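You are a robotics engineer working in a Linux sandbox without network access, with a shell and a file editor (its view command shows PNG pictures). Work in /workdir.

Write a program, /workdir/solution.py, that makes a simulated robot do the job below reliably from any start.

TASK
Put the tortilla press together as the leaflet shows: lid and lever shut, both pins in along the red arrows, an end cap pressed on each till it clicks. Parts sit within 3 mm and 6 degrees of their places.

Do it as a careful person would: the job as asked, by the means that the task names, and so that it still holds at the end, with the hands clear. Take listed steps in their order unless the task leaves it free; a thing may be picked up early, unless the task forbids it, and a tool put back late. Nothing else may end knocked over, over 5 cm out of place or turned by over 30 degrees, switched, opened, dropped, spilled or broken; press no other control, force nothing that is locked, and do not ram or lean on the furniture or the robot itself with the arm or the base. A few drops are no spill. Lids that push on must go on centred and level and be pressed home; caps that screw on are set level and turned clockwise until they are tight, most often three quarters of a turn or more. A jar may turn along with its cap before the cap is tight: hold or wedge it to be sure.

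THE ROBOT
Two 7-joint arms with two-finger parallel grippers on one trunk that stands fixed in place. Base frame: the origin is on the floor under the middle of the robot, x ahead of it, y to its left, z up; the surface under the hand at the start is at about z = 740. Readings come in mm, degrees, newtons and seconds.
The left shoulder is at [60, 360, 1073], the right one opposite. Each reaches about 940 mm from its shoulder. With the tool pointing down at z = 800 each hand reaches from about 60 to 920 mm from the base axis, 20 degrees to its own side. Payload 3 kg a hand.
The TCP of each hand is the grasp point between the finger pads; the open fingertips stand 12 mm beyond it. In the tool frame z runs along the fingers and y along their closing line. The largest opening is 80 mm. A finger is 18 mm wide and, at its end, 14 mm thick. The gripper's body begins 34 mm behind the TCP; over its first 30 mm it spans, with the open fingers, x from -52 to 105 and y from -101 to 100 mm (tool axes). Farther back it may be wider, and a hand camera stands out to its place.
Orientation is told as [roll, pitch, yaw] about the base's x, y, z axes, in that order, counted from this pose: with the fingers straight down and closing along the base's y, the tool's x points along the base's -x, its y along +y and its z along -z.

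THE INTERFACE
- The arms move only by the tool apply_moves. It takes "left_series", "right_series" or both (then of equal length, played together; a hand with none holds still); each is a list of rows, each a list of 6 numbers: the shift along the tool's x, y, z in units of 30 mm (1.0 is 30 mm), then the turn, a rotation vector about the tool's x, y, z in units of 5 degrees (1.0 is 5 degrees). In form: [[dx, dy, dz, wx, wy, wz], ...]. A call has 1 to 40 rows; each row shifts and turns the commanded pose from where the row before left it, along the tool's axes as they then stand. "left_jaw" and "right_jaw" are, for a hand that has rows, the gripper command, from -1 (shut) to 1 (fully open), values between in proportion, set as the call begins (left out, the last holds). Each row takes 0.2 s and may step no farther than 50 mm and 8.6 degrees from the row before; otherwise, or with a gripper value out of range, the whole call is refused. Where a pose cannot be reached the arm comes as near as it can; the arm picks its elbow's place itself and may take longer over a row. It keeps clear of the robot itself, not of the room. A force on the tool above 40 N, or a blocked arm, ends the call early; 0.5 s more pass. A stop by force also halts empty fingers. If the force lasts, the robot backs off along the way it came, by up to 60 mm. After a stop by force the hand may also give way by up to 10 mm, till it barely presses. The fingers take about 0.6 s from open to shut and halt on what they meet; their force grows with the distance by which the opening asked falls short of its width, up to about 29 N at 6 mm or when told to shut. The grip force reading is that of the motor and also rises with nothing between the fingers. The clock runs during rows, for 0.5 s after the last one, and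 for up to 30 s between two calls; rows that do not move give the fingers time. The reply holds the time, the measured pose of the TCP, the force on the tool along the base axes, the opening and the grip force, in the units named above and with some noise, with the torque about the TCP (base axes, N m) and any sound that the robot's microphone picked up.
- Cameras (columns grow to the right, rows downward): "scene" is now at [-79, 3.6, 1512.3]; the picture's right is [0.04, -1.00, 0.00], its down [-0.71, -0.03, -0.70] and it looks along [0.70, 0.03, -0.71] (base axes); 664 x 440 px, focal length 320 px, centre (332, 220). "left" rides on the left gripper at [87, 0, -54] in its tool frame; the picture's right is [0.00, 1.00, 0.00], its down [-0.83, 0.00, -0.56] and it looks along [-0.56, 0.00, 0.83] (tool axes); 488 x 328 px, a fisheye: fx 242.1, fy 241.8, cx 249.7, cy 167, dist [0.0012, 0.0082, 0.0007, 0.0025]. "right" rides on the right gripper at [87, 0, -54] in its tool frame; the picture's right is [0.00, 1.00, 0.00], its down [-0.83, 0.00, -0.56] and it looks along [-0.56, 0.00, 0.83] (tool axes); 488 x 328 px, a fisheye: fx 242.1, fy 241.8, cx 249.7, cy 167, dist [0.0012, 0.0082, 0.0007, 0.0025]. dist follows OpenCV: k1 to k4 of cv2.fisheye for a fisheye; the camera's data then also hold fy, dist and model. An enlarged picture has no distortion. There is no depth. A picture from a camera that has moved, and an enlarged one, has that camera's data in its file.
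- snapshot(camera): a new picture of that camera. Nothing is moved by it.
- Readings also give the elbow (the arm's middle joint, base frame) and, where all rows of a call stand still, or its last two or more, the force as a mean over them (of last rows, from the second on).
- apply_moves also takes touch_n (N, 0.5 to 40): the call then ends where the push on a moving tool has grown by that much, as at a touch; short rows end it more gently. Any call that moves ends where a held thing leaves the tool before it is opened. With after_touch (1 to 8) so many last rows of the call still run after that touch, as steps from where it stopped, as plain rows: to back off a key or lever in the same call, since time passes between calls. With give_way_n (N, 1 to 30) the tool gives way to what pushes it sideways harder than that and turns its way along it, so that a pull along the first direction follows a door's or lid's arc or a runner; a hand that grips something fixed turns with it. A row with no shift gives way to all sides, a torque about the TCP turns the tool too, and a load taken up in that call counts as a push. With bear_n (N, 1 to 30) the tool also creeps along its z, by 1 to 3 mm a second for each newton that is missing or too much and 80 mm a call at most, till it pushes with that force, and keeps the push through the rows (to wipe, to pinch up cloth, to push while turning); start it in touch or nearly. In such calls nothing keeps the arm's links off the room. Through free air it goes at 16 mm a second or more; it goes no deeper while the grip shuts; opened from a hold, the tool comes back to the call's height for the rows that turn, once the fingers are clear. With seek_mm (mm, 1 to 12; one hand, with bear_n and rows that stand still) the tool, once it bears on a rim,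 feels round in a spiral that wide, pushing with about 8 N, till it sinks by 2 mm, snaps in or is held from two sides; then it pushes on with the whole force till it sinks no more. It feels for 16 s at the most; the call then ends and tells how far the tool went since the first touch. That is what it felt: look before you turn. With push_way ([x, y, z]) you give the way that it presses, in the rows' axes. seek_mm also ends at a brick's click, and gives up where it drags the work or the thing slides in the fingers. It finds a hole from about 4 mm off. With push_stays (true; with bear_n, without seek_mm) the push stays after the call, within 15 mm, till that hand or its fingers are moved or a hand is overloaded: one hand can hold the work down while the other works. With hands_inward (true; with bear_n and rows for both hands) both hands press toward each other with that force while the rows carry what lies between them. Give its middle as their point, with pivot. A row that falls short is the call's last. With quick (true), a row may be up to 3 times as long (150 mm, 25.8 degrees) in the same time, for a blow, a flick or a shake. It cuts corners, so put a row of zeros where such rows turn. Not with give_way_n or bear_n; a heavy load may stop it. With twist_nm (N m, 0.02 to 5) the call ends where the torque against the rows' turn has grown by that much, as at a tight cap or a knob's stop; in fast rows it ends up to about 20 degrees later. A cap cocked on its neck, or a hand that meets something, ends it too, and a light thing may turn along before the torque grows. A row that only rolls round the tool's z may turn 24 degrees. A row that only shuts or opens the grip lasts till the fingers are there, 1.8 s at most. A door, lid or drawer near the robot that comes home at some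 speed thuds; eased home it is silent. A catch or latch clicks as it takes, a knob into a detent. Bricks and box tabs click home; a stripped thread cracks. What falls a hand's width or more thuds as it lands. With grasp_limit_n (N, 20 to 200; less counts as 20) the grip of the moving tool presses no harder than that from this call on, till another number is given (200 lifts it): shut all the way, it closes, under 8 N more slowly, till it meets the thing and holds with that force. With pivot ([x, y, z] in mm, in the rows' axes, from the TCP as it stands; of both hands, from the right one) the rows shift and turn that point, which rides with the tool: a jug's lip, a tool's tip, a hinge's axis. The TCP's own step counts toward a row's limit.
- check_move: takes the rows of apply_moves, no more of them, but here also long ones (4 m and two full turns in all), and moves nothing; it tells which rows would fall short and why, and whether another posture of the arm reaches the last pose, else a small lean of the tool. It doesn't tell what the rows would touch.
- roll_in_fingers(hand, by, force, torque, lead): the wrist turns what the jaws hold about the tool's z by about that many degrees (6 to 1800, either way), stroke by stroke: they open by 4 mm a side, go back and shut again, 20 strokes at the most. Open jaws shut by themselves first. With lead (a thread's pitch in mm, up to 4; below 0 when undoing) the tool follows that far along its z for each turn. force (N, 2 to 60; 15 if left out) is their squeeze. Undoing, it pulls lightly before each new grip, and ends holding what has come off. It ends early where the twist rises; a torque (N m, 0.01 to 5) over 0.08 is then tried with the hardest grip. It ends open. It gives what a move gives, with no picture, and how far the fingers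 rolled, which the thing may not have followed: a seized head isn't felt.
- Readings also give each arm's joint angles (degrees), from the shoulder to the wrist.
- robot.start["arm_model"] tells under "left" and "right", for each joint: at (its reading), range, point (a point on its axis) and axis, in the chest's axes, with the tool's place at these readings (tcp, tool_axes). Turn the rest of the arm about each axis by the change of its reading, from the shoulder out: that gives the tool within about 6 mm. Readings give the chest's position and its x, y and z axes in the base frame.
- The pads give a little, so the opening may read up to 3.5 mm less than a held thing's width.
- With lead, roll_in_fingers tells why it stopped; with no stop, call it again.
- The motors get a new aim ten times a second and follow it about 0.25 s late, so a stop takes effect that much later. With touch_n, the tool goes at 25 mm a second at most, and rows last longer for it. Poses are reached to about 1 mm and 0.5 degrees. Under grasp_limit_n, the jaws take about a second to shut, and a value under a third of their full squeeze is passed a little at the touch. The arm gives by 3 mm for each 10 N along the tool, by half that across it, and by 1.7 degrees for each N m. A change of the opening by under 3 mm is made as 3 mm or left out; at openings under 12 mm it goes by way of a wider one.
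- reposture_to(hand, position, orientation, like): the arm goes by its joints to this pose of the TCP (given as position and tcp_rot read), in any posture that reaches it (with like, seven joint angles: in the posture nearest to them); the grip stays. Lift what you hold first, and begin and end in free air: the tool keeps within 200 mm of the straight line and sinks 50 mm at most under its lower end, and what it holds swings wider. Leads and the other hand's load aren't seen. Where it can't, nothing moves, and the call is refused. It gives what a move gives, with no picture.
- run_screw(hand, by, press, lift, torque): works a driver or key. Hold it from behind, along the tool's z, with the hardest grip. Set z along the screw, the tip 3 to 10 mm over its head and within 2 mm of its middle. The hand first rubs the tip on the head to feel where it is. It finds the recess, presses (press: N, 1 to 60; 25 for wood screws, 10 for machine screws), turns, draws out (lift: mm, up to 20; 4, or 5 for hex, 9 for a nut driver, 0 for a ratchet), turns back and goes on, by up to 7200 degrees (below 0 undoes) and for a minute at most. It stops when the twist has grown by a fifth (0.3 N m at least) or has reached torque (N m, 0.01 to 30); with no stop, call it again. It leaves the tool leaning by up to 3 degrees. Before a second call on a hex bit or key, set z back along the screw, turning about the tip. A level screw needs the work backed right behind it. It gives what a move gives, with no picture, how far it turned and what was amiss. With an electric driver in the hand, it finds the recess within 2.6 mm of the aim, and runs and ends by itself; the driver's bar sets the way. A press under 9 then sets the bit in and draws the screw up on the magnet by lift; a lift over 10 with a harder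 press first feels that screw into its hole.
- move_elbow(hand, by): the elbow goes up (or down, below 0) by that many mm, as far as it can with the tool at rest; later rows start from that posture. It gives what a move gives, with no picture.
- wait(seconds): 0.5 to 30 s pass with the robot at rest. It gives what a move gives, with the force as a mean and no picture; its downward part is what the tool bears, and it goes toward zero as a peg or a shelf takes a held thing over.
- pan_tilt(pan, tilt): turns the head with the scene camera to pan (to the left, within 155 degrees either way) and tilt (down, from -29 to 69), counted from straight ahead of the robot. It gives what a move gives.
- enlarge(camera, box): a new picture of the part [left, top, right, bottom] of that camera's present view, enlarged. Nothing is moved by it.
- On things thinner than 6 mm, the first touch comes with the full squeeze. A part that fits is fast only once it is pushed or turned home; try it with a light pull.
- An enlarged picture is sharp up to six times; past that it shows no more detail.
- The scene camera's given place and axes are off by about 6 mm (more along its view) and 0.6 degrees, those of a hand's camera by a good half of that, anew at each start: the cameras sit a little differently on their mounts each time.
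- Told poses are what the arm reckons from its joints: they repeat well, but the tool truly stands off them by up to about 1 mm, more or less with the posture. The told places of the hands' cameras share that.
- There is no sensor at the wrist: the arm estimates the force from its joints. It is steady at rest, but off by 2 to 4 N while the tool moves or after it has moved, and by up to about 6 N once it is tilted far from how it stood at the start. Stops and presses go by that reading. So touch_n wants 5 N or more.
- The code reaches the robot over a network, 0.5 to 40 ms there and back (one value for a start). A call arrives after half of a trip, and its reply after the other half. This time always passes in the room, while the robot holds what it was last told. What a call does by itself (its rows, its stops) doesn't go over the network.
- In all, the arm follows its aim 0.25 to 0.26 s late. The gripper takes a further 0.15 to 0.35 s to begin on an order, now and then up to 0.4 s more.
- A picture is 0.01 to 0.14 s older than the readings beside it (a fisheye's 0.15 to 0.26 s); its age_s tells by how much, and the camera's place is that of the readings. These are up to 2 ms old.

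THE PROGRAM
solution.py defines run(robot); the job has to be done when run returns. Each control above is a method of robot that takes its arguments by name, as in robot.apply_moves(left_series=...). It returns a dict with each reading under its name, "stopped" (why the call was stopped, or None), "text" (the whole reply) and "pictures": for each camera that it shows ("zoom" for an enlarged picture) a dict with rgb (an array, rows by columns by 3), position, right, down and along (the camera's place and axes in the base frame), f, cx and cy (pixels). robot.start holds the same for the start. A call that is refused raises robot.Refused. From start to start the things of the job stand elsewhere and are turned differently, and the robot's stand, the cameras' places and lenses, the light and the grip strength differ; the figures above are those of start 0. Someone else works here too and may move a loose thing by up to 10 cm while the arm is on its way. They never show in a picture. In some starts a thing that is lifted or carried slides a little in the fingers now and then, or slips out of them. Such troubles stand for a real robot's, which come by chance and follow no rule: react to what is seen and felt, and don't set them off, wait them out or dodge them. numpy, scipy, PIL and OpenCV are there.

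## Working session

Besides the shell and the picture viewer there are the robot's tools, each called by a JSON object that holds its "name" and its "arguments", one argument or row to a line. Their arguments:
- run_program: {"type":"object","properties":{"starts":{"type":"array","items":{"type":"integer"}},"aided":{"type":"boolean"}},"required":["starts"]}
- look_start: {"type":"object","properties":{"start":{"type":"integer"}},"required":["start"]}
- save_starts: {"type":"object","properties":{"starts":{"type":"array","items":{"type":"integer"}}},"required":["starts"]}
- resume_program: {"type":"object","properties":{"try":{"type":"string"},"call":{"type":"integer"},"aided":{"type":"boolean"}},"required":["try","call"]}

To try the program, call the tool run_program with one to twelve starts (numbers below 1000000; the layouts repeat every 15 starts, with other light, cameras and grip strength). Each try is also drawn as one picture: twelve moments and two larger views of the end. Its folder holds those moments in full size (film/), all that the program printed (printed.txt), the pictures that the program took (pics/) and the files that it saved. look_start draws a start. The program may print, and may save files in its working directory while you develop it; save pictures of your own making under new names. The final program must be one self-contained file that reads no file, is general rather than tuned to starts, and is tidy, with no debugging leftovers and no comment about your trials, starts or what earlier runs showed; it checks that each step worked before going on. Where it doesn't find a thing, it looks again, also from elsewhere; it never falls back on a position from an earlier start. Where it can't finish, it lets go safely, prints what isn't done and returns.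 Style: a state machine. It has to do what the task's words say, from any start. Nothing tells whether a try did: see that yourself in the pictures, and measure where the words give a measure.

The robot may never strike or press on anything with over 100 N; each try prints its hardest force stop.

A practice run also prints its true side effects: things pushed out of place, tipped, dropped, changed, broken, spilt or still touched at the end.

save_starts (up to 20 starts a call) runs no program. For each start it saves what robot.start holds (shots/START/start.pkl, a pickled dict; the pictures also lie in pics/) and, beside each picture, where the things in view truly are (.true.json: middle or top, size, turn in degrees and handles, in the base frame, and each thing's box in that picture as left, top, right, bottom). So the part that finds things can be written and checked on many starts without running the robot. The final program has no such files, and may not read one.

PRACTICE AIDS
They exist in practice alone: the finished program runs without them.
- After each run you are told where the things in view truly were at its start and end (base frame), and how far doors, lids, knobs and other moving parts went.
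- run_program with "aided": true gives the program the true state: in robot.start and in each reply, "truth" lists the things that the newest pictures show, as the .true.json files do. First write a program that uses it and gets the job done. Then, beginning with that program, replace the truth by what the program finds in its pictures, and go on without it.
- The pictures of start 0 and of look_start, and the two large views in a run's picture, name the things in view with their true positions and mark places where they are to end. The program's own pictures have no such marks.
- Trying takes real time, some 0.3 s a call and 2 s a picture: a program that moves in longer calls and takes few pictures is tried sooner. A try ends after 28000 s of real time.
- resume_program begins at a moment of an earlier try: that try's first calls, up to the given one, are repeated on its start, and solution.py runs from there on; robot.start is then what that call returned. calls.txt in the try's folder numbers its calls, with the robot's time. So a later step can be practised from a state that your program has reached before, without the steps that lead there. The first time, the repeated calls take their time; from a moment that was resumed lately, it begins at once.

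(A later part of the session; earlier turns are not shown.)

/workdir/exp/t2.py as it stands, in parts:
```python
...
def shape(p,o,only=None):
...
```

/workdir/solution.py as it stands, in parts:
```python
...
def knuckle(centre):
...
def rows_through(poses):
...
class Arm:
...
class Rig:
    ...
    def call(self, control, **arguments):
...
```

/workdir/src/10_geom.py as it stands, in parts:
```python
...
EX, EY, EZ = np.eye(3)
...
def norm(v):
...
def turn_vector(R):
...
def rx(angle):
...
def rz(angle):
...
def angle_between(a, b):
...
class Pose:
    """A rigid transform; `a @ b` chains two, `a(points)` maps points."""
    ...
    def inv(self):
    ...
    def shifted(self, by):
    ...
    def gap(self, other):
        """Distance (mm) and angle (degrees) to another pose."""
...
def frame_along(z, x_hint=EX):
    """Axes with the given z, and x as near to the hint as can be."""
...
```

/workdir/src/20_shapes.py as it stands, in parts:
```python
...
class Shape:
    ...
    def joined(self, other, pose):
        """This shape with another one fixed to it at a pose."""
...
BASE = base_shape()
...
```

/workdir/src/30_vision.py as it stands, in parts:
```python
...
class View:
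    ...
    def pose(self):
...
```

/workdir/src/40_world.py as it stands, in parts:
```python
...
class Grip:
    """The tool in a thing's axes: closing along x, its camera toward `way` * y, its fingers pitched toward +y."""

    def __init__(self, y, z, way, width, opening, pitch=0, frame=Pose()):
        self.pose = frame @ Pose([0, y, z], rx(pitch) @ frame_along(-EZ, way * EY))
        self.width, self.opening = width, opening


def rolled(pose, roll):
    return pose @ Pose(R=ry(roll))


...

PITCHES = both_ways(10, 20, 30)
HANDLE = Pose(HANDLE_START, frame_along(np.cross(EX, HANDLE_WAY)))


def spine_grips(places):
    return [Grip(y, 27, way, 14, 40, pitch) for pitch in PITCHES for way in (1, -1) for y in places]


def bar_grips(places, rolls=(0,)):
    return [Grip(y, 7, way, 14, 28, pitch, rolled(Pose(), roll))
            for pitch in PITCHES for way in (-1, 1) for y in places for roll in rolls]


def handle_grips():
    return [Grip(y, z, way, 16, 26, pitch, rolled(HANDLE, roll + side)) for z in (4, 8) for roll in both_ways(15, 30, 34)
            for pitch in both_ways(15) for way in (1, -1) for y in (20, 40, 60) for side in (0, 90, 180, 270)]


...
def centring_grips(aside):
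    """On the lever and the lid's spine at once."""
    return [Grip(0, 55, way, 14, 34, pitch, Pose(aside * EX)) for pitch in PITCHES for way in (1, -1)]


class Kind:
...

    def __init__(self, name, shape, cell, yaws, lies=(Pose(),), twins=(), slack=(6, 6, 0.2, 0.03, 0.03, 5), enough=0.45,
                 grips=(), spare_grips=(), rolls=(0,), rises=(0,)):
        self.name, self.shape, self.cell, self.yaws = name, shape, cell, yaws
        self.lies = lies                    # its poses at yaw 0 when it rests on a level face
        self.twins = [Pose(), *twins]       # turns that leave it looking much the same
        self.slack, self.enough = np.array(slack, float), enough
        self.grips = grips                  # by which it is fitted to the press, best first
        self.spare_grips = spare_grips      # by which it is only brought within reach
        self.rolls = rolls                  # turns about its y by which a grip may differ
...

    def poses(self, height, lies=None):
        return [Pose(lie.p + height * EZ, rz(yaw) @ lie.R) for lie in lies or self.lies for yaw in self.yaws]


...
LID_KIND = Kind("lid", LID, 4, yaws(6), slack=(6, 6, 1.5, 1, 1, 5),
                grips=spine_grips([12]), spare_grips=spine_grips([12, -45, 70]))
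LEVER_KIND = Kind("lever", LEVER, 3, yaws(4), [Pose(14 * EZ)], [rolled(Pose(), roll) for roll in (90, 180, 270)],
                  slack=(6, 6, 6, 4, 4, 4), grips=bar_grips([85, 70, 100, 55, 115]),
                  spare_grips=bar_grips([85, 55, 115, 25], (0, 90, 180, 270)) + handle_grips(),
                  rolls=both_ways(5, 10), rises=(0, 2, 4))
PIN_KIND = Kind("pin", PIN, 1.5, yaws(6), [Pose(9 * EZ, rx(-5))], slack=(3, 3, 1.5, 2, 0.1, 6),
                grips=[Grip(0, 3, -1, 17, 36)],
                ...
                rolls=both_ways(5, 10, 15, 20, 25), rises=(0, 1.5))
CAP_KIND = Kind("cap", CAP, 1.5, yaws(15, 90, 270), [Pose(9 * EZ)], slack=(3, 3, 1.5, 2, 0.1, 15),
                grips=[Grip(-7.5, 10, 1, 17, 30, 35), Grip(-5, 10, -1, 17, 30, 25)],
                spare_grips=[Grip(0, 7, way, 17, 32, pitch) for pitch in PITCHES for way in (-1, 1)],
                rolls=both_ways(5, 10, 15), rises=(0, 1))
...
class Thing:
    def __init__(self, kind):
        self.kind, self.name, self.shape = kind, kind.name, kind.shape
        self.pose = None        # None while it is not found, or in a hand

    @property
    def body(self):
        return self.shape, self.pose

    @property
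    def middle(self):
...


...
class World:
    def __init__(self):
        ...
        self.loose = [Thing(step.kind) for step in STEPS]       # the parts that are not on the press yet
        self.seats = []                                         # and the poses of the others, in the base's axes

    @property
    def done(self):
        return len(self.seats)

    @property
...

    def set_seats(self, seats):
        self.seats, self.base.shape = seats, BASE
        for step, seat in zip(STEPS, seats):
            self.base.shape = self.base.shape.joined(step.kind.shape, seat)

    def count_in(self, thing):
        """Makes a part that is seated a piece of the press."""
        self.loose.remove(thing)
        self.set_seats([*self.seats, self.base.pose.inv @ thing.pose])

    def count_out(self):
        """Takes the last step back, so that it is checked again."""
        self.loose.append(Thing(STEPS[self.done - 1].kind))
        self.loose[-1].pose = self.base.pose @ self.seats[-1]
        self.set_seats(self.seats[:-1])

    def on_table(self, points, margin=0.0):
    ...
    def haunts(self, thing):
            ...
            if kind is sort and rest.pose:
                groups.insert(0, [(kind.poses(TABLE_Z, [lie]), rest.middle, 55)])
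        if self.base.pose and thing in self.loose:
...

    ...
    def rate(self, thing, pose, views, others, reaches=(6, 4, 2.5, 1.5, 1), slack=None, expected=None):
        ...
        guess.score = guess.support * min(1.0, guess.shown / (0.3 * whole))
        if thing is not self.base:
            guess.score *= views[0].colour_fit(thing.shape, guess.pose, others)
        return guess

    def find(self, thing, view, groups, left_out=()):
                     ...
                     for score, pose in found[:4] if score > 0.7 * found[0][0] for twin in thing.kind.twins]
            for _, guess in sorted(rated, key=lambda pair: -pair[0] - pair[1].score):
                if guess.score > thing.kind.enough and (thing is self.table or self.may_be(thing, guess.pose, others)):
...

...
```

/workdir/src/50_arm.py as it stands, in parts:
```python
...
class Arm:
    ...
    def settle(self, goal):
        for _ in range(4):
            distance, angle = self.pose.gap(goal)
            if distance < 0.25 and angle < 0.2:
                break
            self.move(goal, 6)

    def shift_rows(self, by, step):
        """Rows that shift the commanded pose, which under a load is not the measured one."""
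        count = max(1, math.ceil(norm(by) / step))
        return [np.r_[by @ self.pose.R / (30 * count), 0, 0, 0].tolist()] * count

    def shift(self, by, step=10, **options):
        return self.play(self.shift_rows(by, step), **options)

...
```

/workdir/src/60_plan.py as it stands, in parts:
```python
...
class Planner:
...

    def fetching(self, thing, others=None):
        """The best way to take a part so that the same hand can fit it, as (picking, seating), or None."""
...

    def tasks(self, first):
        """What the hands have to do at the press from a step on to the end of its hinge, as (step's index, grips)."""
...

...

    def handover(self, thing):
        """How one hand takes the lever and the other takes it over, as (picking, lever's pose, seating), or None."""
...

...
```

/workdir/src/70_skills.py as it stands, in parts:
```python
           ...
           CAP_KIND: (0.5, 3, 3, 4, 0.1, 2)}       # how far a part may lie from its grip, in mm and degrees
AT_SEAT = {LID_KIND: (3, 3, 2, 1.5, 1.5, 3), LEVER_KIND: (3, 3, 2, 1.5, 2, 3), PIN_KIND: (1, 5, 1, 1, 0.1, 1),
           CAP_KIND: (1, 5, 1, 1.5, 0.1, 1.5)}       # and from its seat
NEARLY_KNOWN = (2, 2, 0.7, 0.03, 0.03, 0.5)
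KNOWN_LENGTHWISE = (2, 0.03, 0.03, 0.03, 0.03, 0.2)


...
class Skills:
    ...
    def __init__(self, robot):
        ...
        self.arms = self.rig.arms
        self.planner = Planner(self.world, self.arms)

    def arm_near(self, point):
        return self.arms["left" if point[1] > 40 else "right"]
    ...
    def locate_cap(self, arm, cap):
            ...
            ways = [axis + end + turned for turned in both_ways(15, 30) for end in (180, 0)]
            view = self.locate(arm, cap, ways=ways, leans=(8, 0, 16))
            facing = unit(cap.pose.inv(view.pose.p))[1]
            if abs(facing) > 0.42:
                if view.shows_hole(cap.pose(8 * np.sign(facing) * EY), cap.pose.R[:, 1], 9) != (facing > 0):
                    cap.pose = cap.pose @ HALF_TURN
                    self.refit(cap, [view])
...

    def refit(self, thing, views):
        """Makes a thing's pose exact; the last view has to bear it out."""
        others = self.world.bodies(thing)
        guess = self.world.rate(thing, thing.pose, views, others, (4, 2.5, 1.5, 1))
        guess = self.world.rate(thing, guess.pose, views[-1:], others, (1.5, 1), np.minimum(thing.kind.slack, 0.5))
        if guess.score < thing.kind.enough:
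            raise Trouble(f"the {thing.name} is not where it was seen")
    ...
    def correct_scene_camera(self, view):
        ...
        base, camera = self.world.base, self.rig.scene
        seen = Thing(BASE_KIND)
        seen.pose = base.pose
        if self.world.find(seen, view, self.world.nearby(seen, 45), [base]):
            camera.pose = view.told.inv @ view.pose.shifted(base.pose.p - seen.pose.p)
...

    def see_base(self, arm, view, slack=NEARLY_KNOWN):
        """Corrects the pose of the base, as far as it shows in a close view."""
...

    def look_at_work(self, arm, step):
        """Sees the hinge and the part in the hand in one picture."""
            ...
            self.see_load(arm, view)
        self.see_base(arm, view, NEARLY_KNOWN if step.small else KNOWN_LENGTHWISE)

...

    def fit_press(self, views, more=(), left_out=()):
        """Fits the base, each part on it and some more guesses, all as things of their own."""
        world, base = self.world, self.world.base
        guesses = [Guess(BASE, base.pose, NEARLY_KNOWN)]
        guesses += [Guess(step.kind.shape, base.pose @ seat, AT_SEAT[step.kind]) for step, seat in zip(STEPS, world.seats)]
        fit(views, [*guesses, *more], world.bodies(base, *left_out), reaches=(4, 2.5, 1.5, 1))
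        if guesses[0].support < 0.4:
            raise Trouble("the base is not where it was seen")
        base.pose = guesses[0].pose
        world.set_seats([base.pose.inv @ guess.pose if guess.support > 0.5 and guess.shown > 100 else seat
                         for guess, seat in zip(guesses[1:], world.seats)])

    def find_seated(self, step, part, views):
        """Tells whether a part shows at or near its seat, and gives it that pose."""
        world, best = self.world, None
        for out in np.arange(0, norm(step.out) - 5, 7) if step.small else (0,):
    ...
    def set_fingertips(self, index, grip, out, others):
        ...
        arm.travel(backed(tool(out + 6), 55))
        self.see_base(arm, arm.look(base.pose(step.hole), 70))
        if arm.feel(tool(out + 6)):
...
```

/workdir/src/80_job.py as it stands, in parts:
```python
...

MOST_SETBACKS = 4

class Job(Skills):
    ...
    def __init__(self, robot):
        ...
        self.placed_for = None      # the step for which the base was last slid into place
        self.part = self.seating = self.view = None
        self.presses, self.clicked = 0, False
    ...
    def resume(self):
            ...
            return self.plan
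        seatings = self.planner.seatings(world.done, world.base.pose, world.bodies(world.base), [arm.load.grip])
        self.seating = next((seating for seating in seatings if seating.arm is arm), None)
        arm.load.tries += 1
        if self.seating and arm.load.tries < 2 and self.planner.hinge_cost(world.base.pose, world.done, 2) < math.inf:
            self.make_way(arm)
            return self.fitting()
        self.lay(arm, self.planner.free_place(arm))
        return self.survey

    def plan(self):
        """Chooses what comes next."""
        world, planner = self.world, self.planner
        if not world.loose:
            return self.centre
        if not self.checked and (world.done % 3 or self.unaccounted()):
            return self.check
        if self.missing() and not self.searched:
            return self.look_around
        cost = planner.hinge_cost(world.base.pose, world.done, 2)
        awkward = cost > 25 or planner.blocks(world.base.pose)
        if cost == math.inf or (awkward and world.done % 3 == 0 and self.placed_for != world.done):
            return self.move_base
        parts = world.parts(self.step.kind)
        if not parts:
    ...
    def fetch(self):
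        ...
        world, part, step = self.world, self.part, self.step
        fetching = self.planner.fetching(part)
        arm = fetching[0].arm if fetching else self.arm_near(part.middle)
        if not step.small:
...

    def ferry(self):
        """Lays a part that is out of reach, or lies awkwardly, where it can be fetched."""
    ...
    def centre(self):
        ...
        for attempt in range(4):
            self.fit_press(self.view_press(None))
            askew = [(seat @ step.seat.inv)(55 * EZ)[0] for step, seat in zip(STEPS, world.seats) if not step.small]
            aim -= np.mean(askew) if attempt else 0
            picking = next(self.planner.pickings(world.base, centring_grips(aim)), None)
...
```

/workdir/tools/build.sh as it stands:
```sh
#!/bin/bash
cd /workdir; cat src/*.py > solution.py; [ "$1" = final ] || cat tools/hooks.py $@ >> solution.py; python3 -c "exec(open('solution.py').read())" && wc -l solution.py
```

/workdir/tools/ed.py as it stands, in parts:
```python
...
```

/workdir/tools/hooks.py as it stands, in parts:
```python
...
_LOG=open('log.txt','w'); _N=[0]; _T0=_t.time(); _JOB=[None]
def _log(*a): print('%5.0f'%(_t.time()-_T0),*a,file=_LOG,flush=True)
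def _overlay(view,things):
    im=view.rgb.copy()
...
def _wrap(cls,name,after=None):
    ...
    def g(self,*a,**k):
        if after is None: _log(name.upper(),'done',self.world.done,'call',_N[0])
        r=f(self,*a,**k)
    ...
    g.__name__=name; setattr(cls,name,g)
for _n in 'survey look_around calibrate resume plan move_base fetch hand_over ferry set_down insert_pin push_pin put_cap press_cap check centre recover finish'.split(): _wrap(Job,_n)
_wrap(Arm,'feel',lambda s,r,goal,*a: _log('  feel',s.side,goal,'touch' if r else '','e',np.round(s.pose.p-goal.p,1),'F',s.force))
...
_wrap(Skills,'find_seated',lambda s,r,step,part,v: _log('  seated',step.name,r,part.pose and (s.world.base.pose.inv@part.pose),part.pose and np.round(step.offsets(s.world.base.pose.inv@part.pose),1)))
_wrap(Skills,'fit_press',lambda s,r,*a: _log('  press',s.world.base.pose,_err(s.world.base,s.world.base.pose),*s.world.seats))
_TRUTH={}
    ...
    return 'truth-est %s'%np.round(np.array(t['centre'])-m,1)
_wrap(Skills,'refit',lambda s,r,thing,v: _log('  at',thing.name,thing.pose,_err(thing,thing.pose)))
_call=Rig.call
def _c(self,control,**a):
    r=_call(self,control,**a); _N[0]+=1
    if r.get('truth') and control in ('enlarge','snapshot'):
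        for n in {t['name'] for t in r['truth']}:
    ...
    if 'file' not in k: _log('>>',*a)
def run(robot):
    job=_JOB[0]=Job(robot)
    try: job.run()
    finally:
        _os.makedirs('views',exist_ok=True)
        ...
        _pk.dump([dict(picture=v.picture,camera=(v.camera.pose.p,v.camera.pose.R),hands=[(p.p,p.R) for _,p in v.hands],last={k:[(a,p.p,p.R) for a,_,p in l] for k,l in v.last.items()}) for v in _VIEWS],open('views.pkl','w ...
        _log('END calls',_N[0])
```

```bash
cd /workdir && cp -r src src_020 && python3 - <<'E'
import sys; sys.path.insert(0,'tools')
from ed import sub
W='src/40_world.py'
sub(W,'''    """The tool in a thing's axes: closing along x, its camera toward `way` * y, its fingers pitched toward +y."""

    def __init__(self, y, z, way, width, opening, pitch=0, frame=Pose()):
        self.pose = frame @ Pose([0, y, z], rx(pitch) @ frame_along(-EZ, way * EY))
        self.width, self.opening = width, opening
''','''    """The tool in a thing's axes: closing along x, its camera toward `way` * y, its fingers pitched toward +y.

    With a `side` the same grip is turned about the thing's y; the thing is then laid down with that side up.
    """

    def __init__(self, y, z, way, width, opening, pitch=0, side=0, frame=Pose(), laid=Pose()):
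        self.pose = rolled(Pose(), side) @ frame @ Pose([0, y, z], rx(pitch) @ frame_along(-EZ, way * EY))
        self.laid = rolled(laid, -side)
        self.width, self.opening = width, opening
''')
sub(W,'''def spine_grips(places):
    return [Grip(y, 27, way, 14, 40, pitch) for pitch in PITCHES for way in (1, -1) for y in places]


def bar_grips(places, rolls=(0,)):
    return [Grip(y, 7, way, 14, 28, pitch, rolled(Pose(), roll))
            for pitch in PITCHES for way in (-1, 1) for y in places for roll in rolls]


def handle_grips():
    return [Grip(y, z, way, 16, 26, pitch, rolled(HANDLE, roll + side)) for z in (4, 8) for roll in both_ways(15, 30, 34)
            for pitch in both_ways(15) for way in (1, -1) for y in (20, 40, 60) for side in (0, 90, 180, 270)]
''','''def spine_grips(places, ways=(1, -1)):
    return [Grip(y, 27, way, 14, 40, pitch) for pitch in PITCHES for way in ways for y in places]


def bar_grips(places, ways=(-1, 1), sides=(0,), pitches=PITCHES):
    return [Grip(y, 7, way, 14, 28, pitch, side) for pitch in pitches for way in ways for y in places for side in sides]


def handle_grips():
    return [Grip(y, z, way, 16, 26, pitch, 0, rolled(HANDLE, roll + side), rolled(Pose(), -side))
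            for z in (4, 8) for roll in both_ways(15, 30, 34) for pitch in both_ways(15) for way in (1, -1)
            for y in (20, 40, 60) for side in SIDES]


def toppling_grips():
    """On a cap that stands on its end; it is put down so far tilted that it falls on its side."""
    return [Grip(-8.5, 4.6, -1, 17, 32, 55, side, laid=Pose(3 * EZ, rx(-30))) for side in range(0, 360, 30)]
''')
sub(W,'''PITCHES = both_ways(10, 20, 30)
''','''PITCHES = both_ways(10, 20, 30)
SIDES = (0, 90, 180, 270)
''')
sub(W,'Grip(0, 55, way, 14, 34, pitch, Pose(aside * EX))','Grip(0, 55, way, 14, 34, pitch, frame=Pose(aside * EX))')
sub(W,'''                 grips=(), spare_grips=(), rolls=(0,), rises=(0,)):''','''                 slides=(), grips=(), spare_grips=(), rolls=(0,), rises=(0,)):''')
sub(W,'''        self.grips = grips                  # by which it is fitted to the press, best first
''','''        self.slides = slides                # and shifts along its y that do
        self.grips = grips                  # by which it is fitted with the camera on the hinge, best first
''')
sub(W,'''grips=spine_grips([12]), spare_grips=spine_grips([12, -45, 70]))''','''grips=spine_grips([40, 25, 55], [1]), spare_grips=spine_grips([12, -45, 70]))''')
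sub(W,'''[rolled(Pose(), roll) for roll in (90, 180, 270)],
                  slack=(6, 6, 6, 4, 4, 4), grips=bar_grips([85, 70, 100, 55, 115]),
                  spare_grips=bar_grips([85, 55, 115, 25], (0, 90, 180, 270)) + handle_grips(),''','''[rolled(Pose(), side) for side in SIDES[1:]],
                  slack=(6, 6, 6, 4, 4, 4), slides=(-10, -5, 5, 10), grips=bar_grips([55, 45, 65, 35], [-1]),
                  spare_grips=bar_grips([85, 55, 115, 25], sides=SIDES) + handle_grips(),''')
sub(W,'''[Pose(9 * EZ, rx(-5))], slack=(3, 3, 1.5, 2, 0.1, 6),''','''[Pose(9 * EZ, rx(-5))], slack=(3, 3, 1.5, 2, 0.1, 6), slides=(-4, 4),''')
sub(W,'''[Pose(9 * EZ)], slack=(3, 3, 1.5, 2, 0.1, 15),''','''[Pose(9 * EZ)], [Pose(R=rx(-90))], slack=(3, 3, 1.5, 2, 0.1, 15),''')
sub(W,'''                spare_grips=[Grip(0, 7, way, 17, 32, pitch) for pitch in PITCHES for way in (-1, 1)],''','''                spare_grips=[Grip(0, 7, way, 17, 32, pitch) for pitch in PITCHES for way in (-1, 1)] + toppling_grips(),''')
sub(W,'''        self.seats = []                                         # and the poses of the others, in the base's axes

    @property
    def done(self):
        return len(self.seats)
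''','''
    @property
    def done(self):
        return len(STEPS) - len(self.loose)
''')
sub(W,'''    def set_seats(self, seats):
        self.seats, self.base.shape = seats, BASE
        for step, seat in zip(STEPS, seats):
            self.base.shape = self.base.shape.joined(step.kind.shape, seat)

''','''    def seated(self):
        return [(step.kind.shape, self.base.pose @ step.seat) for step in STEPS[:self.done]]

''')
sub(W,'''        self.set_seats([*self.seats, self.base.pose.inv @ thing.pose])
''','''        self.base.shape = press_shape(self.done)
''')
sub(W,'''        self.loose.append(Thing(STEPS[self.done - 1].kind))
        self.loose[-1].pose = self.base.pose @ self.seats[-1]
        self.set_seats(self.seats[:-1])
''','''        step = STEPS[self.done - 1]
        self.loose.append(Thing(step.kind, self.base.pose @ step.seat))
        self.base.shape = press_shape(self.done)
''')
sub(W,'''    def __init__(self, kind):
        self.kind, self.name, self.shape = kind, kind.name, kind.shape
        self.pose = None        # None while it is not found, or in a hand''','''    def __init__(self, kind, pose=None):
        self.kind, self.name, self.shape = kind, kind.name, kind.shape
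        self.pose = pose        # None while it is not found, or in a hand''')
sub(W,'''        if thing is not self.base:
            guess.score *= views[0].colour_fit(thing.shape, guess.pose, others)
        return guess
''','''        return guess
''')
sub(W,'''            for _, guess in sorted(rated, key''','''            for _, guess in rated:
                guess.score *= view.colour_fit(thing.shape, guess.pose, others) if thing is not self.base else 1
            for _, guess in sorted(rated, key''')

S='src/70_skills.py'
sub(S,'''AT_SEAT = {LID_KIND: (3, 3, 2, 1.5, 1.5, 3), LEVER_KIND: (3, 3, 2, 1.5, 2, 3), PIN_KIND: (1, 5, 1, 1, 0.1, 1),
           CAP_KIND: (1, 5, 1, 1.5, 0.1, 1.5)}       # and from its seat
NEARLY_KNOWN = (2, 2, 0.7, 0.03, 0.03, 0.5)
KNOWN_LENGTHWISE = (2, 0.03, 0.03, 0.03, 0.03, 0.2)
''','''AT_SEAT = {LID_KIND: (2, 2, 0.3, 0.2, 0.2, 1), LEVER_KIND: (1, 2, 0.3, 0.2, 0.2, 1), PIN_KIND: (0.5, 5, 0.5, 0.5, 0.1, 0.5),
           CAP_KIND: (0.5, 5, 0.5, 1, 0.1, 1)}       # and from its seat
PINNED = {LID_KIND: (2, 0.1, 0.02, 0.02, 0.02, 1), LEVER_KIND: (1, 0.1, 0.05, 0.05, 0.05, 1),
          PIN_KIND: (0.1, 0.5, 0.1, 0.1, 0.1, 0.1), CAP_KIND: (0.1, 0.5, 0.1, 0.1, 0.1, 0.1)}       # and its play there
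''')
sub(S,'''        self.planner = Planner(self.world, self.arms)
''','''        self.planner = Planner(self.world, self.arms)
        self.anchor = None      # the base's pose as last seen in a view of the whole press
''')
sub(S,'''            view = self.locate(arm, cap, ways=ways, leans=(8, 0, 16))
''','''            view = self.locate(arm, cap, ways=ways, leans=(8, 0, 16))
            if abs(cap.pose.R[2, 1]) > 0.7:
                cap.pose = Pose(cap.pose.p, rx(-90))
                return view
''')
sub(S,'''        others = self.world.bodies(thing)
        guess = self.world.rate(thing, thing.pose, views, others, (4, 2.5, 1.5, 1))
        guess = self.world.rate(thing, guess.pose, views[-1:], others, (1.5, 1), np.minimum(thing.kind.slack, 0.5))
''','''        if thing is self.world.base:
            self.fit_press(views)
            return
        others = self.world.bodies(thing)
        guess = max((self.world.rate(thing, thing.pose @ Pose(slide * EY), views, others, (4, 2.5, 1.5, 1))
                     for slide in (0, *thing.kind.slides)), key=lambda guess: guess.score)
        guess = self.world.rate(thing, guess.pose, views[-1:], others, (1.5, 1), np.minimum(thing.kind.slack, 0.5))
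''')
sub(S,'''        seen = Thing(BASE_KIND)
        seen.pose = base.pose
''','''        seen = Thing(BASE_KIND, base.pose)
''')
a=open(S).read(); i=a.index('    def see_base('); j=a.index('    def look_at_work')
a=a[:i]+'''    def see_ears(self, arm, view, hole):
        """Corrects the place of the base by the ears of one hinge, as they show in a close view."""
        world, base = self.world, self.world.base
        held = [(arm.load.thing.shape, arm.pose @ arm.load.place)] if arm.load else []
        guess = Guess(BASE, base.pose, (1, 1, 0.5, 0.01, 0.01, 0.01), expected=self.anchor, focus=(hole, 38))
        fit([view], [guess], world.bodies(base) + world.seated() + held, reaches=(4, 2.5, 1.5, 1))
        if guess.shown > 40:
            if guess.support < 0.4 or guess.pose.gap(self.anchor)[0] > 4.5:
                raise Trouble("the base is not where it was seen")
            base.pose = guess.pose

'''+a[j:]
i=a.index('    def fit_press('); j=a.index('    def find_seated')
a=a[:i]+'''    def fit_press(self, views, more=(), left_out=()):
        """Fits the base, each part on it and some more guesses, all as things of their own; gives the parts' poses."""
        world, base = self.world, self.world.base
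        whole = Guess(BASE, base.pose, (2, 2, 0.7, 0.03, 0.03, 0.5))
        parts = [Guess(step.kind.shape, base.pose @ step.seat, PINNED[step.kind]) for step in STEPS[:world.done]]
        for reaches in ((4, 2.5), (1.5, 1)):
            fit(views, [whole, *parts, *more], world.bodies(base, *left_out), reaches=reaches)
            for guess in (*parts, *more):
                guess.expected = whole.pose @ base.pose.inv @ guess.expected
            base.pose = self.anchor = whole.pose
        if whole.support < 0.4:
            raise Trouble("the base is not where it was seen")
        return [guess.pose for guess in parts]

'''+a[j:]
a=a.replace("self.see_base(arm, view, NEARLY_KNOWN if step.small else KNOWN_LENGTHWISE)","self.see_ears(arm, view, step.hole)")
a=a.replace("self.see_base(arm, arm.look(base.pose(step.hole), 70))","self.see_ears(arm, arm.look(base.pose(step.hole), 70), step.hole)")
open(S,'w').write(a)
E
cat exp/t5.py
```

```text
exec(open('/workdir/tools/dev.py').read())
np.set_printoptions(precision=1,suppress=True,linewidth=170)
def world_of(s):
    fn='data/w_%d.pkl'%s
    D=pickle.load(open('data/e7_%d.pkl'%s,'rb')); E=D['log']; T=D['start']['truth']; W=World()
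    if os.path.exists(fn):
        for th,(p,R) in zip([W.table,W.leaflet,W.base]+W.things[2:],pickle.load(open(fn,'rb'))): th.pose=Pose(p,R)
        for c in W.parts(CAP_KIND):
            if c.pose.R[1,1]>0: c.pose=c.pose@HALF_TURN
        return W,D
    v=View(stitched([z for z in E if z['tag']=='survey']),Camera(6,.6))
    for th in [W.table]+W.things: assert W.find(th,v,W.haunts(th)),th.name
    for th in W.things[::-1]+[W.table]:
        c=[np.array(x['centre'])-th.middle for x in T if x['name'].endswith(th.name)]
        if c and th is not W.leaflet: e=min(c,key=norm)*[1,1,0]
        th.pose=th.pose.shifted(e)
        if th.kind is LEVER_KIND: th.pose=th.pose.shifted(EZ*(740-th.pose(LEVER.corners)[:,2].min()))
    pickle.dump([(th.pose.p,th.pose.R) for th in [W.table]+W.things],open(fn,'wb'))
    return W,D
class R_: pass
if __name__=='__main__':
  for s in map(int,sys.argv[1:]):
    W,D=world_of(s); r=R_(); r.start=D['start']; rig=Rig(r,W); P=Planner(W,rig.arms); t=time.time()
    o='%d edge %.0f'%(s,W.table.pose.p[0])
    for k,st in enumerate(STEPS):
        c=P.hinge_cost(W.base.pose,k,2)
        if k%3==0 and (c>60 or P.blocks(W.base.pose)):
            pl=P.sliding()
            if pl:
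                pk,tr=pl; W.base.pose=tr[-1]; o+=' -> %s %s grip y%d n%d'%(tr[-1].p[:2],round(tr[-1].yaw),pk.grip.pose.p[1],len(tr))+pk.arm.side[0]
            else: o+=' NO SLIDE (%d places)'%len(list(P.work_places(8))); break
            o+=' %.1fs'%(time.time()-t)
        if k%3==0: o+=' c%.0f'%P.hinge_cost(W.base.pose,k,2)
        ths=W.parts(st.kind); f=[P.fetching(th) for th in ths]; th=ths[0]
        if any(f):
            pk,se=[x for x in f if x][0]; th=pk.thing
            o+=' | %s %s r%d/%d s%d'%(th.name,pk.arm.side[0],pk.roll,turn_vector((st.seat.inv@se.seat).R)[1],se.short)
            if k%3==0: o+=' y%d w%d p%d'%(pk.grip.pose.p[1],np.sign(pk.grip.pose.R[1,0]),angle_between(pk.grip.pose.R[:,2],-EZ)+.5)
        else:
            h=P.handover(th) if k==3 else None
            if h: o+=' | HANDOVER %s %s %s'%(h[0].grip.pose,h[1],h[2].grip.pose)
            else:
                o+=' | FERRY'
        th.pose=W.base.pose@st.seat; W.count_in(th)
    print(o,'%.1fs'%(time.time()-t))
```

```bash
cd /workdir && python3 - <<'E'
import sys; sys.path.insert(0,'tools')
from ed import sub
P='src/60_plan.py'
a=open(P).read()
i=a.index('    def fetching('); j=a.index('    def tasks(')
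a=a[:i]+'''    def present_seatings(self, part):
        """The best seating for the present step with each arm and grip that has one."""
        world, best = self.world, {}
        for seating in sorted(self.seatings(world.done, world.base.pose, world.bodies(part, world.base)),
                              key=lambda seating: seating.cost):
            best.setdefault((seating.arm, seating.grip), seating)
        return best

    def fetching(self, part):
        """The best way to take a part so that the same hand can fit it, or None."""
        seatings = self.present_seatings(part)
        return next((way for way in self.pickings(part, part.kind.grips) if (way.arm, way.grip) in seatings), None)

'''+a[j:]
i=a.index('    def handover(')
a=a[:i]+'''    def handover(self, lever):
        """How one hand takes the lever and the other takes it over a quarter turn on, as (picking, pose, grip), or None."""
        pickings = list(self.pickings(lever, bar_grips([115, 55, 45], sides=SIDES[1:], pitches=both_ways(10, 20))))
        seatings = self.present_seatings(lever)
        grips = [grip for _, grip in seatings] + bar_grips([55, 115], sides=(0, 90, 270), pitches=[0])
        for grip, picking in itertools.product(grips, pickings):
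            given, taken, taker = picking.grip.pose, grip.pose, picking.arm.other
            apart = taken.p[1] - given.p[1]
            if (abs(apart) < 55 or given.R[1, 0] * apart > 0 or taken.R[1, 0] * apart < 0
                    or abs(given.R[:, 1] @ taken.R[:, 1]) > 0.5 or given.R[1, 2] * apart < -5 or taken.R[1, 2] * apart > 5):
                continue
            axes = frame_along(given.R[:, 2] + taken.R[:, 2], given.R[:, 2] - taken.R[:, 2])
            held = Pose([560, 0, TABLE_Z + 190], frame_along(-EZ, -picking.arm.sign * EY) @ axes.T)
            pose = held @ Pose(-(given.p + taken.p) / 2)
            if picking.arm.reaches(pose @ given) and taker.reaches(pose @ taken):
                return picking, pose, grip
        return None

    def places(self, part, near):
        """Free places on the table for a part, the nearest to a pose first."""
        world, lie = self.world, part.kind.lie
        others, middle = world.bodies(part), part.shape.middle
        poses = [Pose([x, y, TABLE_Z + lie.p[2]], rz(yaw) @ lie.R) @ Pose(-middle * [1, 1, 0])
                 for x in range(580, 860, 40) for y in range(-440, 520, 40) for yaw in yaws(30)]
        poses.sort(key=lambda pose: norm(pose(middle) - near(middle)) + angle_between(pose.R[:, 1], near.R[:, 1]) / 2)
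        return (pose for pose in poses
                if world.on_table(pose(part.shape.corners), 45) and clearance(part.shape, pose, others) > 20)

    def laying(self, arm, part, grip, near):
        """A pose at which a hand can lay a part down and from which it can be fetched, or None."""
        others = self.world.bodies(part)
        fitting = list(self.present_seatings(part)) or list(itertools.product(self.arms.values(), part.kind.grips))
        for pose in self.places(part, near):
            down = next(self.pickings(Thing(part.kind, pose @ grip.laid), [grip], [arm], others, 20), None)
            if down and any(any(self.pickings(Thing(part.kind, pose), [fit_grip], [fitter], others, 20))
                            for fitter, fit_grip in fitting[:6]):
                return rolled(down.thing.pose, down.roll)
        return None

    def free_place(self, arm):
        pose = self.laying(arm, arm.load.thing, arm.load.grip, arm.pose @ arm.load.place)
        if pose is None:
            raise Trouble(f"there is no free place for the {arm.load.thing.name}")
        return pose

    def ferrying(self, part):
        """How to lay a part where it can be fetched from, as (picking, its new pose), or None."""
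        for picking in itertools.islice(self.pickings(part, part.kind.spare_grips, margin=1), 4):
            pose = self.laying(picking.arm, part, picking.grip, part.pose)
            if pose:
                return picking, pose
        return None
'''
open(P,'w').write(a)

W='src/40_world.py'
sub(W,'lies=(Pose(),), twins=()','lie=Pose(), twins=()')
sub(W,'        self.lies = lies                    # its poses at yaw 0 when it rests on a level face','        self.lie = lie                      # its pose at yaw 0 when it rests on a level face')
sub(W,'''    def poses(self, height, lies=None):
        return [Pose(lie.p + height * EZ, rz(yaw) @ lie.R) for lie in lies or self.lies for yaw in self.yaws]''','''    def poses(self, height, lie=None):
        lie = lie or self.lie
        return [Pose(lie.p + height * EZ, rz(yaw) @ lie.R) for yaw in self.yaws]''')
sub(W,'[Pose(14 * EZ)]','Pose(14 * EZ)')
sub(W,'[Pose(9 * EZ, rx(-5))]','Pose(9 * EZ, rx(-5))')
sub(W,'[Pose(9 * EZ)], [Pose(R=rx(-90))]','Pose(9 * EZ), [Pose(R=rx(-90))]')
sub(W,'kind.poses(TABLE_Z, [lie])','kind.poses(TABLE_Z, lie)')

J='src/80_job.py'
a=open(J).read()
i=a.index("        seatings = self.planner.seatings(world.done"); j=a.index('    def plan(self)')
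a=a[:i]+'''        arm.load.tries += 1
        if arm.load.tries > 1 or self.planner.hinge_cost(world.base.pose, world.done, 2) == math.inf:
            return self.put_aside
        return self.carry_on

    def carry_on(self):
        """Leads to the state that fits the part in the hand, if that can be done with the present grip."""
        arm = self.holder(self.part)
        self.seating = self.planner.present_seatings(self.part).get((arm, arm.load.grip))
        if self.seating is None:
            return self.put_aside
        self.make_way(arm)
        return {PIN_KIND: self.insert_pin, CAP_KIND: self.put_cap}.get(self.step.kind, self.set_down)

    def put_aside(self):
        """Lays the part in the hand on the table, to take it anew."""
        arm = self.holder(self.part)
        self.lay(arm, self.planner.free_place(arm))
        return self.setback(f"the {self.part.name} has to be taken anew", self.plan)

'''+a[j:]
i=a.index("        fetching = self.planner.fetching(part)\n        arm = fetching[0]"); j=a.index('    def ferry(self)')
a=a[:i]+'''        picking = self.planner.fetching(part)
        arm = picking.arm if picking else self.arm_near(part.middle)
        if not step.small:
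            self.locate(arm, world.base)
        view = (self.locate_cap if step.kind is CAP_KIND else self.locate)(arm, part)
        picking = self.planner.fetching(part)
        if picking is None:
            overturned = step.kind is LEVER_KIND and part.pose.R[2, 2] < 0.7
            return self.hand_over if overturned and self.planner.handover(part) else self.ferry
        self.take(picking, [view] * (picking.arm is arm))
        self.lift(picking.arm)
        return self.carry_on

    def hand_over(self):
        """Turns a lever that lies on its side upright, by passing it from one hand to the other."""
        picking, pose, grip = self.planner.handover(self.part)
        giver, taker, lever = picking.arm, picking.arm.other, self.part
        self.take(picking)
        self.lift(giver)
        giver.travel(pose @ giver.load.place.inv)
        giver.settle(pose @ giver.load.place.inv)
        self.see_load(giver, giver.look(giver.pose.p, 120))
        lever.pose = giver.pose @ giver.load.place
        taker.jaws(44)
        taker.travel(backed(lever.pose @ grip.pose, 110))
        for back in (45, 0):
            self.refit(lever, [taker.look(lever.middle, 120)])
            if taker.feel(backed(lever.pose @ grip.pose, back)):
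                raise Trouble("the hands could not pass the lever")
        taker.settle(lever.pose @ grip.pose)
        self.grip(taker, lever, taker.pose.inv @ lever.pose, grip)
        giver.load = None
        giver.jaws(44)
        giver.move(backed(giver.pose, 110), 10)
        giver.move(giver.pose.shifted(120 * giver.sign * EY))
        return self.carry_on

'''+a[j:]
a=a.replace("self.part = self.seating = self.view = None","self.part = self.seating = None")
a=a.replace('''            self.fit_press(self.view_press(None))
            askew = [(seat @ step.seat.inv)(55 * EZ)[0] for step, seat in zip(STEPS, world.seats) if not step.small]
''','''            poses = self.fit_press(self.view_press(None))
            askew = [(world.base.pose.inv @ pose @ step.seat.inv)(55 * EZ)[0]
                     for step, pose in zip(STEPS, poses) if not step.small]
''')
open(J,'w').write(a)

T='exp/t5.py'
a=open(T).read()
i=a.index("        ths=W.parts(st.kind)"); j=a.index("        th.pose=W.base.pose@st.seat")
a=a[:i]+'''        for _ in range(4):
          ths=W.parts(st.kind); f=[P.fetching(th) for th in ths]; th=ths[0]
          if any(f):
            pk=[x for x in f if x][0]; th=pk.thing; se=P.present_seatings(th)[pk.arm,pk.grip]
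            o+=' | %s %s r%d/%d'%(th.name,pk.arm.side[0],pk.roll,turn_vector((st.seat.inv@se.seat).R)[1])
            if k%3==0: o+=' y%d p%d'%(pk.grip.pose.p[1],angle_between(pk.grip.pose.R[:,2],-EZ)+.5)
            break
          h=P.handover(th) if k==3 and th.pose.R[2,2]<.7 else None
          if h: o+=' | HANDOVER %s %s %s'%(h[0].grip.pose,h[2].pose,(h[0].arm.other,h[2]) in P.present_seatings(th)); break
          fy=P.ferrying(th)
          if not fy: o+=' | NO FERRY'; break
          o+=' | FERRY %s %s->%s'%(fy[0].arm.side[0],th.middle[:2].round(),fy[1](th.shape.middle)[:2].round()); th.pose=fy[1]
'''+a[j:]
a=a.replace("c>60","c>25")
open(T,'w').write(a)
E
(python3 exp/t5.py 0 1 2 3 4 5 6 > /tmp/o1 2>&1 & python3 exp/t5.py 7 8 9 10 11 12 13 14 > /tmp/o2 2>&1; wait; cat /tmp/o1 /tmp/o2)
```

```text
0 edge 528 -> [666.  60.] -100 grip y-100 n16l 4.2s c0 | FERRY l [771. 356.]->[780. 360.] | lid l r0/0 y40 p0 | pin r r0/0 | cap l r0/0 c0 | lever r r0/0 y65 p0 | pin r r-15/0 | cap l r0/0 4.5s
1 edge 557 -> [666.  42.] -110 grip y-100 n54l 2.8s c1 | lid l r0/0 y40 p0 | pin r r0/0 | cap l r0/0 c0 | FERRY r [ 839. -282.]->[ 780. -360.] | lever r r0/0 y55 p0 | pin r r0/0 | cap l r0/0 3.2s
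2 edge 534 -> [666. 114.] -100 grip y-100 n36l 4.5s c5 | lid l r0/0 y40 p0 | pin r r0/-4 | cap l r0/0 c0 | lever r r0/0 y55 p0 | pin r r0/0 | cap l r0/0 4.7s
3 edge 533 -> [630. 114.] -120 grip y-100 n20l 4.3s c0 | lid l r0/0 y40 p0 | pin r r0/0 | cap l r0/0 c0 | HANDOVER (7.0, 115.0, 0.0 | -90.0, 0.0, 100.0) (0.0, 55.0, 7.0 | 180.0, 0.0, -90.0) True | pin r r0/0 | cap l r0/0 4.8s
4 edge 538 -> [666.  78.] -110 grip y-100 n12l 2.9s c1 | lid l r0/0 y40 p0 | pin r r0/0 | cap l r0/0 c0 | lever l r0/0 y35 p20 | pin r r0/0 | cap l r0/0 3.1s
5 edge 530 -> [666.  60.] -100 grip y-100 n60l 2.2s c3 | lid l r0/0 y40 p0 | pin r r0/0 | cap l r0/0 c0 | lever r r0/0 y55 p0 | pin r r0/0 | cap l r0/0 2.4s
6 edge 633 -> [720.  60.] -100 grip y-100 n22l 0.4s c46 | lid l r0/0 y55 p0 | pin r r0/-14 | cap l r0/4 -> [738.  60.] -110 grip y-100 n4l 0.7s c0 | lever r r0/0 y55 p0 | pin r r0/0 | cap l r0/0 0.7s
7 edge 531 -> [648.  96.] -100 grip y-100 n58l 7.3s c2 | lid l r0/0 y40 p0 | pin r r0/0 | cap l r0/0 c0 | lever r r0/0 y55 p0 | pin r r0/0 | cap l r0/0 7.5s
8 edge 534 -> [648.  96.] -100 grip y-100 n8l 2.1s c0 | lid l r0/0 y40 p0 | pin r r0/0 | cap l r0/0 c0 | FERRY r [ 824. -191.]->[ 819. -160.] | lever r r0/0 y55 p0 | pin r r0/0 | cap l r0/0 2.6s
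9 edge 532 -> [666.  96.] -110 grip y-100 n18l 5.0s c4 | lid l r0/0 y40 p0 | pin r r0/0 | cap l r0/0 c0 | lever r r-10/0 y55 p0 | pin r r0/0 | cap l r0/0 5.3s
10 edge 563 -> [684.  60.] -100 grip y-100 n61l 4.3s c7 | lid l r0/0 y40 p0 | pin r r0/-4 | cap l r0/0 c0 | lever r r0/0 y55 p0 | pin r r0/0 | cap l r0/0 4.5s
11 edge 530 -> [648.  78.] -100 grip y-100 n10l 2.5s c1 | lid l r0/0 y40 p0 | pin r r0/0 | cap l r0/0 c0 | lever r r0/0 y55 p0 | pin r r0/0 | cap l r0/0 2.7s
12 edge 562 -> [666.  60.] -110 grip y-100 n40l 2.7s c0 | lid l r0/0 y40 p0 | pin r r0/0 | cap l r0/0 c0 | FERRY r [ 919. -179.]->[740. -80.] | lever r r0/0 y55 p0 | pin r r0/0 | cap l r0/0 3.2s
13 edge 533 -> [630. 132.] -120 grip y-100 n52l 3.2s c0 | FERRY l [792. 332.]->[780. 320.] | lid l r0/0 y40 p0 | pin r r0/0 | cap l r0/0 c0 | lever r r0/0 y55 p0 | pin r r0/0 | cap l r0/0 3.5s
14 edge 528 -> [666. 150.] -90 grip y-100 n18l 1.2s c42 | lid l r0/0 y40 p0 | pin r r0/-20 | cap l r0/0 c0 | lever r r0/0 y45 p0 | pin r r-10/0 | cap l r0/0 1.4s
```

```bash
cd /workdir && python3 - <<'E'
import sys; sys.path.insert(0,'tools')
from ed import sub
H='tools/hooks.py'
sub(H,"def _log(*a): print('%5.0f'%(_t.time()-_T0),*a,file=_LOG,flush=True)","_TR={}\ndef _log(*a): print('%5.0f'%(_t.time()-_T0),*a,file=_LOG,flush=True)")
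sub(H,"fetch hand_over ferry","fetch put_aside hand_over ferry")
sub(H,"        if after is None: _log(name.upper(),'done',self.world.done,'call',_N[0])","        if after is None: _log(name.upper(),'done',self.world.done,'call',_N[0]); _save(self,name)")
sub(H,"_err(s.world.base,s.world.base.pose),*s.world.seats))","_err(s.world.base,s.world.base.pose),*[s.world.base.pose.inv@p for p in r[::3]]))\n_wrap(Skills,'see_ears',lambda s,r,*a: _log('  ears',np.round((s.anchor.inv@s.world.base.pose).p,1)))")
sub(H,"_wrap(Skills,'refit',lambda s,r,thing,v: _log(","_wrap(Skills,'refit',lambda s,r,thing,v: thing is s.world.base or _log(")
sub(H,"    r=_call(self,control,**a); _N[0]+=1\n","    t=_t.time(); r=_call(self,control,**a); _N[0]+=1; e=_TR.setdefault(control,[0,0]); e[0]+=1; e[1]+=_t.time()-t\n")
sub(H,"    try: job.run()\n","    _RNG.append(np.random.default_rng(int(abs(robot.start['left_position'][0]*1000))+SEED))\n    if RESTORE: _restore(job)\n    try: job.run()\n")
sub(H,"        _log('END calls',_N[0])","        _log('END calls',_N[0],{k:(n,round(t)) for k,(n,t) in _TR.items()})")
a=open(H).read()
a=a.replace("def run(robot):",'''def _statics(job):
    d={'robot':job.rig.robot}
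    for k,v in globals().items():
        if isinstance(v,(Kind,Shape,type)) and not k.startswith('_'): d[k]=v
        if isinstance(v,Kind):
            for i,g in enumerate([*v.grips,*v.spare_grips]): d[k,i]=g
    for i in range(1,7): d['press',i]=press_shape(i)
    return d
def _save(job,name):
    ids={id(v):k for k,v in _statics(job).items()}
    class P(_pk.Pickler):
        def persistent_id(s,o): return ids.get(id(o))
    _os.makedirs('states',exist_ok=True)
    with open('states/%d_%s.pkl'%(_N[0],name),'wb') as f: P(f).dump({k:v for k,v in job.__dict__.items() if k!='survey'})
def _restore(job):
    d=_statics(job)
    class U(_pk.Unpickler):
        def persistent_load(s,k): return d[k]
    job.__dict__.update(U(open('/workdir/runs/'+RESTORE,'rb')).load()); job.setbacks=0
    n,name=RESTORE.split('/')[-1][:-4].split('_',1); _N[0]=int(n)
    def first(): del job.survey; return getattr(job,name)()
    job.survey=first
_RNG=[]
_follow=Arm.follow
def _f(self,poses,**o):
    if self.load and DROPS and self.load.thing.name==DROPS[0] and len(poses)>12 and not o:
        DROPS.pop(0); k=int(_RNG[0].integers(3,len(poses)-1)); _follow(self,poses[:k]); _log('  DROP',self.load.thing.name,self.pose)
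        self.rig.call('apply_moves',**{self.side+'_series':rows_through([self.pose,*poses[k:k+4]]),self.side+'_jaw':-0.25}); self.jaws(0)
    return _follow(self,poses,**o)
Arm.follow=_f
def run(robot):''')
open(H,'w').write(a)
open('tools/opts.py','w').write("RESTORE=None; DROPS=[]; SEED=0\n")
E
cat tools/build.sh; sed -i 's#tools/hooks.py#tools/opts.py tools/hooks.py#' tools/build.sh; sed -i 's/^MOST_SETBACKS = 4/MOST_SETBACKS = 7/' src/80_job.py; tools/build.sh; python3 -m pyflakes solution.py 2>/dev/null | head; cd /tmp && python3 -c "
import sys; sys.path.insert(0,'/workdir'); import solution"; cd /workdir
```

```text
#!/bin/bash
cd /workdir; cat src/*.py > solution.py; [ "$1" = final ] || cat tools/hooks.py $@ >> solution.py; python3 -c "exec(open('solution.py').read())" && wc -l solution.py
2096 solution.py
```

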